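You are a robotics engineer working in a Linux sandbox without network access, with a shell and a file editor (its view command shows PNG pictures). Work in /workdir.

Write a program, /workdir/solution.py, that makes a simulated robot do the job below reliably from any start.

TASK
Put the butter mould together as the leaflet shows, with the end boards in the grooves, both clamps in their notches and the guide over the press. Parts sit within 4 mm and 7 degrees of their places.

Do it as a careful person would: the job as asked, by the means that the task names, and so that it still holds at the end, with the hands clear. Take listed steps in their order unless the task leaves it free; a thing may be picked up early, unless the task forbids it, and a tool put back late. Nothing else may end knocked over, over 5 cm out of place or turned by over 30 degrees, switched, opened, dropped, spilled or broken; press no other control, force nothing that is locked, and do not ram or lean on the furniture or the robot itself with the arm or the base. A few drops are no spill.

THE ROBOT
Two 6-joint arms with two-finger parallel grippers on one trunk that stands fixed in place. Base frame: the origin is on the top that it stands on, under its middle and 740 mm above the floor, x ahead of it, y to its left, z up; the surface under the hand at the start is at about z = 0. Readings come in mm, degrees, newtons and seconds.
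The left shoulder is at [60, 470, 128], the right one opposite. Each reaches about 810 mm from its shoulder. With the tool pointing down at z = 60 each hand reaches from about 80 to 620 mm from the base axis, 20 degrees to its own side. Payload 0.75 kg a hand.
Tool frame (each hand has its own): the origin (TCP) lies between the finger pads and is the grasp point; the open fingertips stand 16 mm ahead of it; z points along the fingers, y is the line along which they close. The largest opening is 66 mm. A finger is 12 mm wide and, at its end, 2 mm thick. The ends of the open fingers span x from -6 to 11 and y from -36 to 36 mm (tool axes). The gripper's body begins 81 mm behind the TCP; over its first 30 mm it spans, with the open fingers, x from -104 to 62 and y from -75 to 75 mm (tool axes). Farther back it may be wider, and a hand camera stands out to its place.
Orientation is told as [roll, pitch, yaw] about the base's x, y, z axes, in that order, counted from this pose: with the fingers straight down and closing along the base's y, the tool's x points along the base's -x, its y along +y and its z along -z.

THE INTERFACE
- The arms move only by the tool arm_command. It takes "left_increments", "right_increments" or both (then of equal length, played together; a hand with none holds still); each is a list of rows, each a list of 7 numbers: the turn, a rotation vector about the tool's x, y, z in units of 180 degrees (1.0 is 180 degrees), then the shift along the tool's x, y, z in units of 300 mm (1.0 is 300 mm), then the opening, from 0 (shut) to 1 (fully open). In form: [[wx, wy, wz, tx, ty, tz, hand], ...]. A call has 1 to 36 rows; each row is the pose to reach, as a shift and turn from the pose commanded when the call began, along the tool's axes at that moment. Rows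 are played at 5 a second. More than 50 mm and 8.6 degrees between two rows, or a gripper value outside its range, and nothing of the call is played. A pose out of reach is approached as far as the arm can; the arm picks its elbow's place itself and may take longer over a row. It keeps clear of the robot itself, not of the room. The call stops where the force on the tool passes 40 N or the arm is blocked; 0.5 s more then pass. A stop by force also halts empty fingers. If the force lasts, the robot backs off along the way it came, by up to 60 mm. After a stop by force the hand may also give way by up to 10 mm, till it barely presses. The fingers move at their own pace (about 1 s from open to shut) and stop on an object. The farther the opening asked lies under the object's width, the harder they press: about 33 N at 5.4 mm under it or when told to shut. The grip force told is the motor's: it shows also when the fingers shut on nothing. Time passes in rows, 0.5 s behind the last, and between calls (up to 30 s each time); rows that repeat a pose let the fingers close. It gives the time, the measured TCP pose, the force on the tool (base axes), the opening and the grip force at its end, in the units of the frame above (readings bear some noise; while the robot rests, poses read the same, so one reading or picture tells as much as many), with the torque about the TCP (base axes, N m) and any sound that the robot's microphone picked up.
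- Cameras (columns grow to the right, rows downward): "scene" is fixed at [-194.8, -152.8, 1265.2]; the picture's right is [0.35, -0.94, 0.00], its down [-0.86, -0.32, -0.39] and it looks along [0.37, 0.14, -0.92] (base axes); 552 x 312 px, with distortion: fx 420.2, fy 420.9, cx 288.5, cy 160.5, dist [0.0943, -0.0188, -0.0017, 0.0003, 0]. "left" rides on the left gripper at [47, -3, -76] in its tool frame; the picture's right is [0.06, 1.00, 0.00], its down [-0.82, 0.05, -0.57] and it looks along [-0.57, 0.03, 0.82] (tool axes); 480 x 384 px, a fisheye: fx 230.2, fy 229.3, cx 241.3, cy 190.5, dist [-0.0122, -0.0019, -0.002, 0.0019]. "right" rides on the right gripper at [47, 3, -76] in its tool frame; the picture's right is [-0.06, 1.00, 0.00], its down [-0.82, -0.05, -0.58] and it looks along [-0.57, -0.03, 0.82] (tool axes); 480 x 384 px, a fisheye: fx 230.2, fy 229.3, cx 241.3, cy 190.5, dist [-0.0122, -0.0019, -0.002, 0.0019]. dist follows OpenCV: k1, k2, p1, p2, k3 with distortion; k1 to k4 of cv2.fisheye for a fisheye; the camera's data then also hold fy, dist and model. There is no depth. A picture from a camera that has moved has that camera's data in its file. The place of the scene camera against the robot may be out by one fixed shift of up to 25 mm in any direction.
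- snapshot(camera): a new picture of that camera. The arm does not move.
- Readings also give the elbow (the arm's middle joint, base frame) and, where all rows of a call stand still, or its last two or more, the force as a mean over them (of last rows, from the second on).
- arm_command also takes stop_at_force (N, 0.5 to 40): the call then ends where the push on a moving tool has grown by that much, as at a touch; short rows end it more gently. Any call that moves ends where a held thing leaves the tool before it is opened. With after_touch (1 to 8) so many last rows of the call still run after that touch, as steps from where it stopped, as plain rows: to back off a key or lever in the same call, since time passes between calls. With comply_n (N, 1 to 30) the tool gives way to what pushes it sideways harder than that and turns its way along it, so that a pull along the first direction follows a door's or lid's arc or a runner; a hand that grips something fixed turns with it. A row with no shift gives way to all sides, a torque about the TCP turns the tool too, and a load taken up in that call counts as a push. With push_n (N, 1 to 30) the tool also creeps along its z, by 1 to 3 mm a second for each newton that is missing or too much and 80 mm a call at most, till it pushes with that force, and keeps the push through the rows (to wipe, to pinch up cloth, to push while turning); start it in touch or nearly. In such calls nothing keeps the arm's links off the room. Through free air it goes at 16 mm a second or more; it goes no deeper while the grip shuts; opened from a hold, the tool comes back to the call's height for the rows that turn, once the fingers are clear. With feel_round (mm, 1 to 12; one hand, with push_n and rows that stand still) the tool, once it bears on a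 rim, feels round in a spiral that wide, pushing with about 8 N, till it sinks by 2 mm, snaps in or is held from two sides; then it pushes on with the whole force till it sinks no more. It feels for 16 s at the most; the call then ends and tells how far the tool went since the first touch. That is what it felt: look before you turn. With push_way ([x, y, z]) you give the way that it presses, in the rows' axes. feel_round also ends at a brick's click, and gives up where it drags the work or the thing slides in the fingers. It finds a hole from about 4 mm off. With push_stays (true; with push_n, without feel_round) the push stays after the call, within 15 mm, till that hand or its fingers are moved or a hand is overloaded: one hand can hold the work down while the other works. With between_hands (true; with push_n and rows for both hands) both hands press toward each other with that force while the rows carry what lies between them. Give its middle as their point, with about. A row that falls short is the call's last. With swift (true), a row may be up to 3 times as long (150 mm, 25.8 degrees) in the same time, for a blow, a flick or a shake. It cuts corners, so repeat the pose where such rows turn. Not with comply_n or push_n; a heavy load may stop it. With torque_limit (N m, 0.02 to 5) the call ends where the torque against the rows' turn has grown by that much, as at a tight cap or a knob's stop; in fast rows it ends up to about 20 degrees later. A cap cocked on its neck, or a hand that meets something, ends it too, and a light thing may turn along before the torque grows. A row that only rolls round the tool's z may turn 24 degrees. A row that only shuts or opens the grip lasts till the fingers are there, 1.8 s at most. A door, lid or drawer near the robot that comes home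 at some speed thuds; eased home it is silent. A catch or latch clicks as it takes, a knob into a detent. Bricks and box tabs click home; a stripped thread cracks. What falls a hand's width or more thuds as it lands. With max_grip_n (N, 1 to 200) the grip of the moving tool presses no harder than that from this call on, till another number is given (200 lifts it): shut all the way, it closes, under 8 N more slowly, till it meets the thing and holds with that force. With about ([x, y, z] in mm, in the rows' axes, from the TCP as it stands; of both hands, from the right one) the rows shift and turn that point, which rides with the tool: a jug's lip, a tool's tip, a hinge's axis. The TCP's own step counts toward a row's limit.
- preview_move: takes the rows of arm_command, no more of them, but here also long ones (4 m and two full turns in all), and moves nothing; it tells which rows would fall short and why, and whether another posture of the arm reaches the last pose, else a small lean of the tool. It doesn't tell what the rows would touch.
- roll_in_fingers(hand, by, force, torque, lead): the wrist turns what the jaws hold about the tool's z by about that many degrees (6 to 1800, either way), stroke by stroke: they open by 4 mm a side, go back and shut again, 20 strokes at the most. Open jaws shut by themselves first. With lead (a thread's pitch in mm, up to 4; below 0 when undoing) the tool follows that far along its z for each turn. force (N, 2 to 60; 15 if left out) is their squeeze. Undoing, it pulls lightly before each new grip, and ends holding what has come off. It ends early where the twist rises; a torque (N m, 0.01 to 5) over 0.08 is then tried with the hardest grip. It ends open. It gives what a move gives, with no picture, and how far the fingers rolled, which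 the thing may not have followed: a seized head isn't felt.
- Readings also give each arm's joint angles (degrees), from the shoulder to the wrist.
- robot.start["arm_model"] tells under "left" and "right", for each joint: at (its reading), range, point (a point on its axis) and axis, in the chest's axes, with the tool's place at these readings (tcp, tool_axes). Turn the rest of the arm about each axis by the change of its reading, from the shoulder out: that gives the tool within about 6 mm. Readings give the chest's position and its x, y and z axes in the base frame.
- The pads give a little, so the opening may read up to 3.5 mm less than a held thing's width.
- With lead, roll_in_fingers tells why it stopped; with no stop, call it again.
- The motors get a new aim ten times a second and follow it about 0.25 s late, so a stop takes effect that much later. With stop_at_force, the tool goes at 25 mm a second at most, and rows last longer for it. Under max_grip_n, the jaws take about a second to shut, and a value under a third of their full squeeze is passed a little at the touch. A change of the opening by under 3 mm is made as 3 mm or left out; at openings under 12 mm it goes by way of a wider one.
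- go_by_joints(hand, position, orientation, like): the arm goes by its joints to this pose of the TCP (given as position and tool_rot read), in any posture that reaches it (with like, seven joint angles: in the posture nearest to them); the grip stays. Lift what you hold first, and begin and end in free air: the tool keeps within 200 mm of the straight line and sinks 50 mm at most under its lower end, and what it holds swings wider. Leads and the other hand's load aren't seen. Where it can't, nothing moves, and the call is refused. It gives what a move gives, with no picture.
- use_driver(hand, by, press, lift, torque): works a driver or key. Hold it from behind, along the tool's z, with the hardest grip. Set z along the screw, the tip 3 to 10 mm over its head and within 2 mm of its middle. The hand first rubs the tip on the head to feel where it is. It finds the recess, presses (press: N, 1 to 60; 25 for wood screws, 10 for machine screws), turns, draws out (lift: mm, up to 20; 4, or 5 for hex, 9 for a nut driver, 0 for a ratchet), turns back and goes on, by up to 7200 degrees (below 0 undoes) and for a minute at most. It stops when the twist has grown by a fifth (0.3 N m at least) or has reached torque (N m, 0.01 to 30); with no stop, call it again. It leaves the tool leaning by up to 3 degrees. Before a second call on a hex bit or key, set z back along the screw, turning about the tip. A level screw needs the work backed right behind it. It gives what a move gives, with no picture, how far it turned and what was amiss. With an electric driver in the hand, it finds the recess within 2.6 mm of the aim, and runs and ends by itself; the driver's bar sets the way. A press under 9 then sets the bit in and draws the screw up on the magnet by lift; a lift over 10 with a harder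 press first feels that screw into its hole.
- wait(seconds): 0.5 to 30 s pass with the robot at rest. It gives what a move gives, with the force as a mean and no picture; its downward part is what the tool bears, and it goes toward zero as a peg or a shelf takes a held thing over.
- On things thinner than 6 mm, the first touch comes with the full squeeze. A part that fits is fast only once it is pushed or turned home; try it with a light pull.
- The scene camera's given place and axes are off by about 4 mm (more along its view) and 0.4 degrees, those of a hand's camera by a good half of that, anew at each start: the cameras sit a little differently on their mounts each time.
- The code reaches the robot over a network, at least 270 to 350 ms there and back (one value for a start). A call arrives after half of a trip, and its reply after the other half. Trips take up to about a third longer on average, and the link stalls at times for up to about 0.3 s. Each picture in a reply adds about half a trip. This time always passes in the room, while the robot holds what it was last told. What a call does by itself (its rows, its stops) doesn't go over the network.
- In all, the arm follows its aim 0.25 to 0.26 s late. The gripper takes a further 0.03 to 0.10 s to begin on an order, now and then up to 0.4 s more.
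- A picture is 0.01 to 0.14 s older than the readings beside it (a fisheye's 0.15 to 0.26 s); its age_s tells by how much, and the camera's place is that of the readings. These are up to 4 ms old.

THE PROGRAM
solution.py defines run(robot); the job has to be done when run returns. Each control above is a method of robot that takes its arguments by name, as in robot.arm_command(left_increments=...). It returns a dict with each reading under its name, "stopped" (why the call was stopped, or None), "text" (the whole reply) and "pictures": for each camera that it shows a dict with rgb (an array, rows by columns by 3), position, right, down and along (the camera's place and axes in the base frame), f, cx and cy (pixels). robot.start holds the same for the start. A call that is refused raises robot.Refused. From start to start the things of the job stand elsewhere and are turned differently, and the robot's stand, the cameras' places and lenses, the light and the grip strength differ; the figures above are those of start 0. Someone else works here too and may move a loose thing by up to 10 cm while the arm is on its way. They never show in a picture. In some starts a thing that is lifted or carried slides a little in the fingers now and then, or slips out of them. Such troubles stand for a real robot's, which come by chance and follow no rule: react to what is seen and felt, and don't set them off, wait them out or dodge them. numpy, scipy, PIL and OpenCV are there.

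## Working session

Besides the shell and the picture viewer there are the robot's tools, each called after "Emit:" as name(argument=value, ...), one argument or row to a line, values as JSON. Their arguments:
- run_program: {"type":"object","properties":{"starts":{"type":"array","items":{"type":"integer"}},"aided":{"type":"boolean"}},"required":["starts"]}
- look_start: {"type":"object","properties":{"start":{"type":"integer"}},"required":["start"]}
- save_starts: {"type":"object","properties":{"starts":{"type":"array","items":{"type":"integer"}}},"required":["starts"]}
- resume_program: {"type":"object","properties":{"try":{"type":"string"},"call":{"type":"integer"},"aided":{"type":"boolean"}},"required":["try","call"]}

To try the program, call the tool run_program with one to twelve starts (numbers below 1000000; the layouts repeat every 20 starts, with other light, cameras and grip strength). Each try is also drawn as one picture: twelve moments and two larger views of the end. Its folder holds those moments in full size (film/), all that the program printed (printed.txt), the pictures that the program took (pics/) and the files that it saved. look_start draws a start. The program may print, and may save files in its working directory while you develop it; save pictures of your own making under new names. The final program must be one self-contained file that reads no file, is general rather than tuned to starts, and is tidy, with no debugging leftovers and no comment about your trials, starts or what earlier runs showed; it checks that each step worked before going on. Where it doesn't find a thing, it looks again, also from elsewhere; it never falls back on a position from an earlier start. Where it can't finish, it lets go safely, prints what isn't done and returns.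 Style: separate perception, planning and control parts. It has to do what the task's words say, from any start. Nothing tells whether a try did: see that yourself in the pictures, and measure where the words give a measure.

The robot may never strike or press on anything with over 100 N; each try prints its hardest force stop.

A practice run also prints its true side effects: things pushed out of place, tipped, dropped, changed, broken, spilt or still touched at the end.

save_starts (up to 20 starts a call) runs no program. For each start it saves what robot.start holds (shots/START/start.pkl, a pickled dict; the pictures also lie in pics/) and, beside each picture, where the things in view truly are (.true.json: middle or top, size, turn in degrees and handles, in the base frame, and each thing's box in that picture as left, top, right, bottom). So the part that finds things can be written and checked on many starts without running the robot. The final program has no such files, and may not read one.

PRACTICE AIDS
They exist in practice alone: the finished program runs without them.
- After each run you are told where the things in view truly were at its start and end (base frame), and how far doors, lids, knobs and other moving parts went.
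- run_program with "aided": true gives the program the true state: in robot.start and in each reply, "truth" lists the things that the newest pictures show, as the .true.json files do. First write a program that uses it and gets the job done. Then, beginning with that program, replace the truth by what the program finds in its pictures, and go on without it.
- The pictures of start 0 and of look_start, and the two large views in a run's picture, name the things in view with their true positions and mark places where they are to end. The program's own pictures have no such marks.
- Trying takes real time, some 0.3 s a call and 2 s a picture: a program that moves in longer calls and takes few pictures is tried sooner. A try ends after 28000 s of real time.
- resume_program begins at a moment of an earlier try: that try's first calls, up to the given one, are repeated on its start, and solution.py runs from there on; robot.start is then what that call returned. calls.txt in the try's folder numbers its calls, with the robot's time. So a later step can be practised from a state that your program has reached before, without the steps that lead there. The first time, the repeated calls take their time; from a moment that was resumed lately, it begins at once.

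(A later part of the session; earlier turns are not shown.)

Emit:
run_program(
  starts=[132,133,134,135,136,137,138,139,140,141,142,143],
)

```text
start 132: the program ran to its end; ended at 1085 s after 419 calls; force stops 0; side effects: none; picture: runs/021_start132/film.png
truly, at the start (base frame, mm): butter mould base middle [236.0, -74.0, 23.0], turned -78.0 degrees; long mould side middle [279.0, 111.0, 48.0], turned -178.0 degrees; mould end board middle [246.0, -226.0, 44.0], turned -88.0 degrees; mould clamp middle [365.0, -294.0, 25.0], turned 177.0 degrees; long mould side middle [277.0, 186.0, 48.0], turned 2.0 degrees; mould end board middle [248.0, -291.0, 44.0], turned -88.0 degrees; mould clamp middle [406.0, -288.0, 25.0], turned -177.0 degrees; butter press middle [427.0, 125.0, 61.0], turned 80.0 degrees; press guide middle [423.0, -23.0, 25.0], turned -107.0 degrees; butter mould board middle [340.0, -52.0, 12.0], turned -88.0 degrees; butter mould leaflet middle [652.0, -35.0, 133.0], turned -81.0 degrees
truly, at the end (base frame, mm): butter mould base middle [248.0, -47.0, 23.0], turned -78.0 degrees; long mould side middle [290.0, -37.0, 63.0], turned 102.0 degrees; mould end board middle [260.0, -106.0, 68.0], turned -77.0 degrees; mould clamp middle [264.0, -122.0, 91.0], turned 102.0 degrees; long mould side middle [207.0, -56.0, 63.0], turned -78.0 degrees; mould end board middle [235.0, 12.0, 68.0], turned 102.0 degrees; mould clamp middle [232.0, 28.0, 91.0], turned 102.0 degrees; butter press middle [247.0, -47.0, 85.0], turned 102.0 degrees; press guide middle [248.0, -47.0, 102.0], turned -78.0 degrees
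Setback: the part in the seat guide didn't sit right
The mould is put together.

start 133: the program ran to its end; ended at 791 s after 320 calls; force stops 0; side effects: none; picture: runs/021_start133/film.png
truly, at the start (base frame, mm): butter mould base middle [170.0, 52.0, 23.0], turned -92.0 degrees; long mould side middle [185.0, 216.0, 48.0], turned 178.0 degrees; mould end board middle [130.0, -117.0, 44.0], turned -92.0 degrees; mould clamp middle [214.0, -320.0, 19.0], turned 66.0 degrees; long mould side middle [187.0, 291.0, 48.0], turned -2.0 degrees; mould end board middle [128.0, -182.0, 44.0], turned -92.0 degrees; mould clamp middle [333.0, -218.0, 25.0], turned -36.0 degrees; butter press middle [350.0, 232.0, 61.0], turned -88.0 degrees; press guide middle [366.0, 40.0, 25.0], turned 1.0 degrees; butter mould leaflet middle [523.0, -33.0, 133.0], turned -88.0 degrees; butter mould board middle [235.0, 50.0, 12.0], turned -92.0 degrees
truly, at the end (base frame, mm): butter mould base middle [236.0, 12.0, 23.0], turned -74.0 degrees; long mould side middle [277.0, 23.0, 63.0], turned 106.0 degrees; mould end board middle [252.0, -47.0, 68.0], turned 106.0 degrees; mould clamp middle [258.0, -63.0, 91.0], turned 106.0 degrees; long mould side middle [195.0, -1.0, 63.0], turned -74.0 degrees; mould end board middle [218.0, 68.0, 68.0], turned 106.0 degrees; mould clamp middle [214.0, 84.0, 91.0], turned 106.0 degrees; butter press middle [236.0, 11.0, 85.0], turned -74.0 degrees; press guide middle [236.0, 12.0, 102.0], turned 107.0 degrees
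The mould is put together.

start 134: the program ran to its end; ended at 767 s after 322 calls; force stops 0; side effects: none; picture: runs/021_start134/film.png
truly, at the start (base frame, mm): butter mould base middle [196.0, 13.0, 21.0], turned 90.0 degrees; long mould side middle [286.0, 144.0, 48.0], turned -180.0 degrees; mould end board middle [242.0, -191.0, 44.0], turned -90.0 degrees; mould clamp middle [368.0, -282.0, 25.0], turned 121.0 degrees; long mould side middle [286.0, 219.0, 48.0], turned 0.0 degrees; mould end board middle [242.0, -256.0, 44.0], turned -90.0 degrees; mould clamp middle [467.0, -305.0, 25.0], turned -170.0 degrees; butter press middle [451.0, 164.0, 61.0], turned -86.0 degrees; press guide middle [394.0, -1.0, 25.0], turned -173.0 degrees; butter mould board middle [341.0, -21.0, 12.0], turned -90.0 degrees; butter mould leaflet middle [621.0, -100.0, 133.0], turned -91.0 degrees
truly, at the end (base frame, mm): butter mould base middle [242.0, -23.0, 23.0], turned 89.0 degrees; long mould side middle [199.0, -23.0, 63.0], turned -91.0 degrees; mould end board middle [240.0, -83.0, 68.0], turned -91.0 degrees; mould clamp middle [242.0, 53.0, 91.0], turned -91.0 degrees; long mould side middle [283.0, -25.0, 63.0], turned 89.0 degrees; mould end board middle [242.0, 36.0, 68.0], turned 89.0 degrees; mould clamp middle [240.0, -101.0, 91.0], turned 89.0 degrees; butter press middle [241.0, -23.0, 85.0], turned -91.0 degrees; press guide middle [242.0, -23.0, 102.0], turned 89.0 degrees
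The mould is put together.

start 135: the program ran to its end; ended at 720 s after 302 calls; force stops 0; side effects: none; picture: runs/021_start135/film.png
truly, at the start (base frame, mm): butter mould base middle [227.0, 9.0, 22.0], turned 7.0 degrees; long mould side middle [290.0, 160.0, 48.0], turned 180.0 degrees; mould end board middle [245.0, -175.0, 44.0], turned -90.0 degrees; mould clamp middle [309.0, -315.0, 19.0], turned 78.0 degrees; long mould side middle [290.0, 235.0, 48.0], turned 0.0 degrees; mould end board middle [245.0, -240.0, 44.0], turned -90.0 degrees; mould clamp middle [159.0, -178.0, 19.0], turned 162.0 degrees; butter press middle [437.0, 276.0, 60.0], turned 88.0 degrees; press guide middle [452.0, -39.0, 25.0], turned 16.0 degrees; butter mould board middle [345.0, -5.0, 12.0], turned -90.0 degrees; butter mould leaflet middle [639.0, 28.0, 133.0], turned -86.0 degrees
truly, at the end (base frame, mm): butter mould base middle [275.0, 9.0, 23.0], turned 6.0 degrees; long mould side middle [271.0, 51.0, 63.0], turned -174.0 degrees; mould end board middle [215.0, 3.0, 68.0], turned 6.0 degrees; mould clamp middle [199.0, 1.0, 91.0], turned -174.0 degrees; long mould side middle [280.0, -33.0, 63.0], turned 6.0 degrees; mould end board middle [336.0, 15.0, 68.0], turned -174.0 degrees; mould clamp middle [352.0, 17.0, 91.0], turned -174.0 degrees; butter press middle [276.0, 9.0, 85.0], turned -175.0 degrees; press guide middle [277.0, 9.0, 102.0], turned 6.0 degrees
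The mould is put together.

start 136: the program ran to its end; ended at 807 s after 340 calls; force stops 0; side effects: none; picture: runs/021_start136/film.png
truly, at the start (base frame, mm): butter mould base middle [244.0, 50.0, 23.0], turned 58.0 degrees; long mould side middle [282.0, 207.0, 48.0], turned 178.0 degrees; mould end board middle [228.0, -127.0, 44.0], turned -92.0 degrees; mould clamp middle [339.0, -244.0, 25.0], turned -143.0 degrees; long mould side middle [285.0, 282.0, 48.0], turned -2.0 degrees; mould end board middle [226.0, -192.0, 44.0], turned -92.0 degrees; mould clamp middle [223.0, -262.0, 14.0], turned 61.0 degrees; butter press middle [473.0, 329.0, 58.0], turned -157.0 degrees; press guide middle [408.0, 93.0, 25.0], turned 177.0 degrees; butter mould board middle [333.0, 40.0, 12.0], turned -92.0 degrees; butter mould leaflet middle [663.0, -6.0, 133.0], turned -100.0 degrees
truly, at the end (base frame, mm): butter mould base middle [269.0, 0.0, 23.0], turned 18.0 degrees; long mould side middle [255.0, 40.0, 63.0], turned -162.0 degrees; mould end board middle [212.0, -19.0, 68.0], turned 18.0 degrees; mould clamp middle [342.0, 24.0, 91.0], turned -161.0 degrees; long mould side middle [282.0, -40.0, 63.0], turned 18.0 degrees; mould end board middle [327.0, 18.0, 68.0], turned -161.0 degrees; mould clamp middle [195.0, -23.0, 91.0], turned -161.0 degrees; butter press middle [270.0, 0.0, 85.0], turned -161.0 degrees; press guide middle [270.0, 0.0, 102.0], turned -162.0 degrees
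Setback: there is no way to take the clamp 1
The mould is put together.

start 137: the program ran to its end; ended at 722 s after 302 calls; force stops 0; side effects: none; picture: runs/021_start137/film.png
truly, at the start (base frame, mm): butter mould base middle [278.0, -41.0, 23.0], turned -91.0 degrees; long mould side middle [292.0, 123.0, 48.0], turned 179.0 degrees; mould end board middle [239.0, -211.0, 44.0], turned -91.0 degrees; mould clamp middle [363.0, -244.0, 30.0], turned 2.0 degrees; long mould side middle [294.0, 198.0, 48.0], turned -1.0 degrees; mould end board middle [237.0, -276.0, 44.0], turned -91.0 degrees; mould clamp middle [203.0, -248.0, 25.0], turned -94.0 degrees; butter press middle [298.0, 292.0, 50.0], turned -124.0 degrees; press guide middle [438.0, -92.0, 25.0], turned 31.0 degrees; butter mould board middle [343.0, -43.0, 12.0], turned -91.0 degrees; butter mould leaflet middle [653.0, 26.0, 133.0], turned -83.0 degrees
truly, at the end (base frame, mm): butter mould base middle [278.0, -40.0, 23.0], turned -92.0 degrees; long mould side middle [235.0, -39.0, 63.0], turned -92.0 degrees; mould end board middle [276.0, -100.0, 68.0], turned -92.0 degrees; mould clamp middle [279.0, 37.0, 91.0], turned -91.0 degrees; long mould side middle [320.0, -41.0, 63.0], turned 89.0 degrees; mould end board middle [280.0, 21.0, 68.0], turned 88.0 degrees; mould clamp middle [275.0, -117.0, 91.0], turned -92.0 degrees; butter press middle [278.0, -40.0, 85.0], turned 88.0 degrees; press guide middle [278.0, -39.0, 102.0], turned -92.0 degrees
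The mould is put together.

start 138: the program ran to its end; ended at 688 s after 301 calls; force stops 0; side effects: none; picture: runs/021_start138/film.png
truly, at the start (base frame, mm): butter mould base middle [207.0, 116.0, 22.0], turned -172.0 degrees; long mould side middle [284.0, 250.0, 48.0], turned 175.0 degrees; mould end board middle [211.0, -80.0, 44.0], turned -95.0 degrees; mould clamp middle [306.0, -309.0, 19.0], turned 70.0 degrees; long mould side middle [290.0, 325.0, 48.0], turned -5.0 degrees; mould end board middle [205.0, -144.0, 44.0], turned -95.0 degrees; mould clamp middle [401.0, -176.0, 25.0], turned -21.0 degrees; butter press middle [450.0, 257.0, 61.0], turned -91.0 degrees; press guide middle [409.0, 74.0, 25.0], turned -9.0 degrees; butter mould board middle [325.0, 81.0, 12.0], turned -95.0 degrees; butter mould leaflet middle [626.0, -53.0, 133.0], turned -90.0 degrees
truly, at the end (base frame, mm): butter mould base middle [257.0, 63.0, 23.0], turned 168.0 degrees; long mould side middle [265.0, 104.0, 63.0], turned 168.0 degrees; mould end board middle [198.0, 76.0, 68.0], turned -12.0 degrees; mould clamp middle [332.0, 47.0, 91.0], turned -12.0 degrees; long mould side middle [248.0, 22.0, 63.0], turned -12.0 degrees; mould end board middle [316.0, 51.0, 68.0], turned -12.0 degrees; mould clamp middle [181.0, 80.0, 91.0], turned -12.0 degrees; butter press middle [258.0, 63.0, 85.0], turned -12.0 degrees; press guide middle [259.0, 63.0, 102.0], turned -12.0 degrees; butter mould board middle [325.0, 81.0, 12.0], turned -95.0 degrees
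The mould is put together.

start 139: the program ran to its end; ended at 884 s after 373 calls; force stops 0; side effects: none; picture: runs/021_start139/film.png
truly, at the start (base frame, mm): butter mould base middle [199.0, -1.0, 22.0], turned -51.0 degrees; long mould side middle [290.0, 160.0, 48.0], turned 180.0 degrees; mould end board middle [245.0, -175.0, 44.0], turned -90.0 degrees; mould clamp middle [492.0, -219.0, 30.0], turned 170.0 degrees; long mould side middle [290.0, 235.0, 48.0], turned 0.0 degrees; mould end board middle [245.0, -240.0, 44.0], turned -90.0 degrees; mould clamp middle [151.0, -237.0, 19.0], turned -22.0 degrees; butter press middle [455.0, 180.0, 61.0], turned -86.0 degrees; press guide middle [429.0, -105.0, 25.0], turned -104.0 degrees; butter mould board middle [345.0, -5.0, 12.0], turned -90.0 degrees; butter mould leaflet middle [658.0, 36.0, 133.0], turned -87.0 degrees
truly, at the end (base frame, mm): butter mould base middle [254.0, -19.0, 23.0], turned -83.0 degrees; long mould side middle [295.0, -14.0, 63.0], turned 97.0 degrees; mould end board middle [260.0, -79.0, 68.0], turned -83.0 degrees; mould clamp middle [263.0, -96.0, 91.0], turned 97.0 degrees; long mould side middle [211.0, -24.0, 63.0], turned -83.0 degrees; mould end board middle [246.0, 40.0, 68.0], turned 97.0 degrees; mould clamp middle [243.0, 58.0, 91.0], turned -83.0 degrees; butter press middle [252.0, -18.0, 85.0], turned -83.0 degrees; press guide middle [253.0, -18.0, 102.0], turned -83.0 degrees
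The mould is put together.

start 140: the program ran to its end; ended at 792 s after 343 calls; force stops 0; side effects: none; picture: runs/021_start140/film.png
truly, at the start (base frame, mm): butter mould base middle [219.0, -3.0, 22.0], turned -10.0 degrees; long mould side middle [264.0, 174.0, 48.0], turned -180.0 degrees; mould end board middle [221.0, -162.0, 44.0], turned -90.0 degrees; mould clamp middle [263.0, -311.0, 19.0], turned -115.0 degrees; long mould side middle [263.0, 249.0, 48.0], turned 0.0 degrees; mould end board middle [221.0, -227.0, 44.0], turned -90.0 degrees; mould clamp middle [362.0, -294.0, 25.0], turned 21.0 degrees; butter press middle [400.0, 242.0, 61.0], turned -89.0 degrees; press guide middle [433.0, 92.0, 25.0], turned 180.0 degrees; butter mould board middle [320.0, 9.0, 12.0], turned -90.0 degrees; butter mould leaflet middle [650.0, -80.0, 133.0], turned -94.0 degrees
truly, at the end (base frame, mm): butter mould base middle [241.0, -1.0, 22.0], turned -1.0 degrees; long mould side middle [241.0, 41.0, 62.0], turned 179.0 degrees; mould end board middle [180.0, -1.0, 66.0], turned -1.0 degrees; mould clamp middle [317.0, -3.0, 91.0], turned 180.0 degrees; long mould side middle [240.0, -43.0, 62.0], turned -1.0 degrees; mould end board middle [301.0, -3.0, 67.0], turned 179.0 degrees; mould clamp middle [163.0, 0.0, 89.0], turned -1.0 degrees; butter press middle [239.0, -2.0, 84.0], turned -1.0 degrees; press guide middle [239.0, -1.0, 101.0], turned 179.0 degrees
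The mould is put together.

start 141: the program ran to its end; ended at 833 s after 313 calls; force stops 0; side effects: none; picture: runs/021_start141/film.png
truly, at the start (base frame, mm): butter mould base middle [249.0, 5.0, 23.0], turned -86.0 degrees; long mould side middle [249.0, 170.0, 48.0], turned -176.0 degrees; mould end board middle [225.0, -167.0, 44.0], turned -86.0 degrees; mould clamp middle [330.0, -293.0, 19.0], turned -86.0 degrees; long mould side middle [244.0, 245.0, 48.0], turned 4.0 degrees; mould end board middle [229.0, -232.0, 44.0], turned -86.0 degrees; mould clamp middle [423.0, -231.0, 25.0], turned 12.0 degrees; butter press middle [285.0, 337.0, 55.0], turned 76.0 degrees; press guide middle [410.0, -43.0, 25.0], turned -105.0 degrees; butter mould board middle [314.0, 9.0, 12.0], turned -86.0 degrees; butter mould leaflet middle [631.0, -93.0, 133.0], turned -91.0 degrees
truly, at the end (base frame, mm): butter mould base middle [249.0, 6.0, 23.0], turned -86.0 degrees; long mould side middle [206.0, 3.0, 63.0], turned -86.0 degrees; mould end board middle [253.0, -55.0, 68.0], turned -86.0 degrees; mould clamp middle [254.0, -72.0, 91.0], turned -86.0 degrees; long mould side middle [291.0, 8.0, 63.0], turned 94.0 degrees; mould end board middle [245.0, 65.0, 68.0], turned 94.0 degrees; mould clamp middle [243.0, 82.0, 91.0], turned -87.0 degrees; butter press middle [249.0, 6.0, 85.0], turned 95.0 degrees; press guide middle [249.0, 7.0, 102.0], turned -86.0 degrees
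The mould is put together.

start 142: the program ran to its end; ended at 2507 s after 714 calls; force stops 0; side effects: none; picture: runs/021_start142/film.png
truly, at the start (base frame, mm): butter mould base middle [218.0, 3.0, 23.0], turned 35.0 degrees; long mould side middle [268.0, 161.0, 48.0], turned 174.0 degrees; mould end board middle [189.0, -167.0, 44.0], turned -96.0 degrees; mould clamp middle [289.0, -314.0, 19.0], turned 112.0 degrees; long mould side middle [275.0, 236.0, 48.0], turned -6.0 degrees; mould end board middle [183.0, -232.0, 44.0], turned -96.0 degrees; mould clamp middle [387.0, -306.0, 25.0], turned -13.0 degrees; butter press middle [416.0, 147.0, 61.0], turned 91.0 degrees; press guide middle [409.0, -15.0, 25.0], turned 167.0 degrees; butter mould board middle [306.0, -8.0, 12.0], turned -96.0 degrees; butter mould leaflet middle [648.0, -110.0, 133.0], turned -85.0 degrees
truly, at the end (base frame, mm): butter mould base middle [242.0, -12.0, 23.0], turned 35.0 degrees; long mould side middle [218.0, 22.0, 63.0], turned -145.0 degrees; mould end board middle [193.0, -47.0, 68.0], turned 35.0 degrees; mould clamp middle [180.0, -57.0, 91.0], turned -145.0 degrees; long mould side middle [267.0, -47.0, 63.0], turned 36.0 degrees; mould end board middle [291.0, 23.0, 68.0], turned -145.0 degrees; mould clamp middle [305.0, 33.0, 91.0], turned -144.0 degrees; butter press middle [241.0, -12.0, 85.0], turned 35.0 degrees; press guide middle [409.0, 113.0, 25.0], turned -157.0 degrees
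Setback: the right hand's fingers don't get round the part
Setback: the part in the seat clamp +x didn't sit right
Setback: the press can't be found
Setback: the press can't be found
Setback: the part in the seat clamp +x didn't sit right
Setback: the press is no longer under the hand
Setback: the press can't be found
Setback: the press can't be found
Not done: press, guide

start 143: the program ran to its end; ended at 789 s after 328 calls; force stops 0; side effects: none; picture: runs/021_start143/film.png
truly, at the start (base frame, mm): butter mould base middle [217.0, 11.0, 22.0], turned 90.0 degrees; long mould side middle [295.0, 159.0, 48.0], turned 178.0 degrees; mould end board middle [241.0, -175.0, 44.0], turned -92.0 degrees; mould clamp middle [405.0, -196.0, 30.0], turned 117.0 degrees; long mould side middle [297.0, 234.0, 48.0], turned -2.0 degrees; mould end board middle [240.0, -240.0, 44.0], turned -92.0 degrees; mould clamp middle [403.0, -307.0, 19.0], turned -91.0 degrees; butter press middle [463.0, 200.0, 61.0], turned 93.0 degrees; press guide middle [440.0, 22.0, 25.0], turned 43.0 degrees; butter mould board middle [346.0, -7.0, 12.0], turned -92.0 degrees; butter mould leaflet middle [654.0, 20.0, 133.0], turned -96.0 degrees
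truly, at the end (base frame, mm): butter mould base middle [251.0, -22.0, 23.0], turned 90.0 degrees; long mould side middle [208.0, -21.0, 63.0], turned -90.0 degrees; mould end board middle [250.0, -82.0, 68.0], turned -90.0 degrees; mould clamp middle [251.0, 55.0, 91.0], turned 90.0 degrees; long mould side middle [293.0, -21.0, 63.0], turned 90.0 degrees; mould end board middle [250.0, 39.0, 68.0], turned 90.0 degrees; mould clamp middle [250.0, -98.0, 91.0], turned -90.0 degrees; butter press middle [252.0, -21.0, 85.0], turned 89.0 degrees; press guide middle [251.0, -21.0, 102.0], turned 89.0 degrees
The mould is put together.
```

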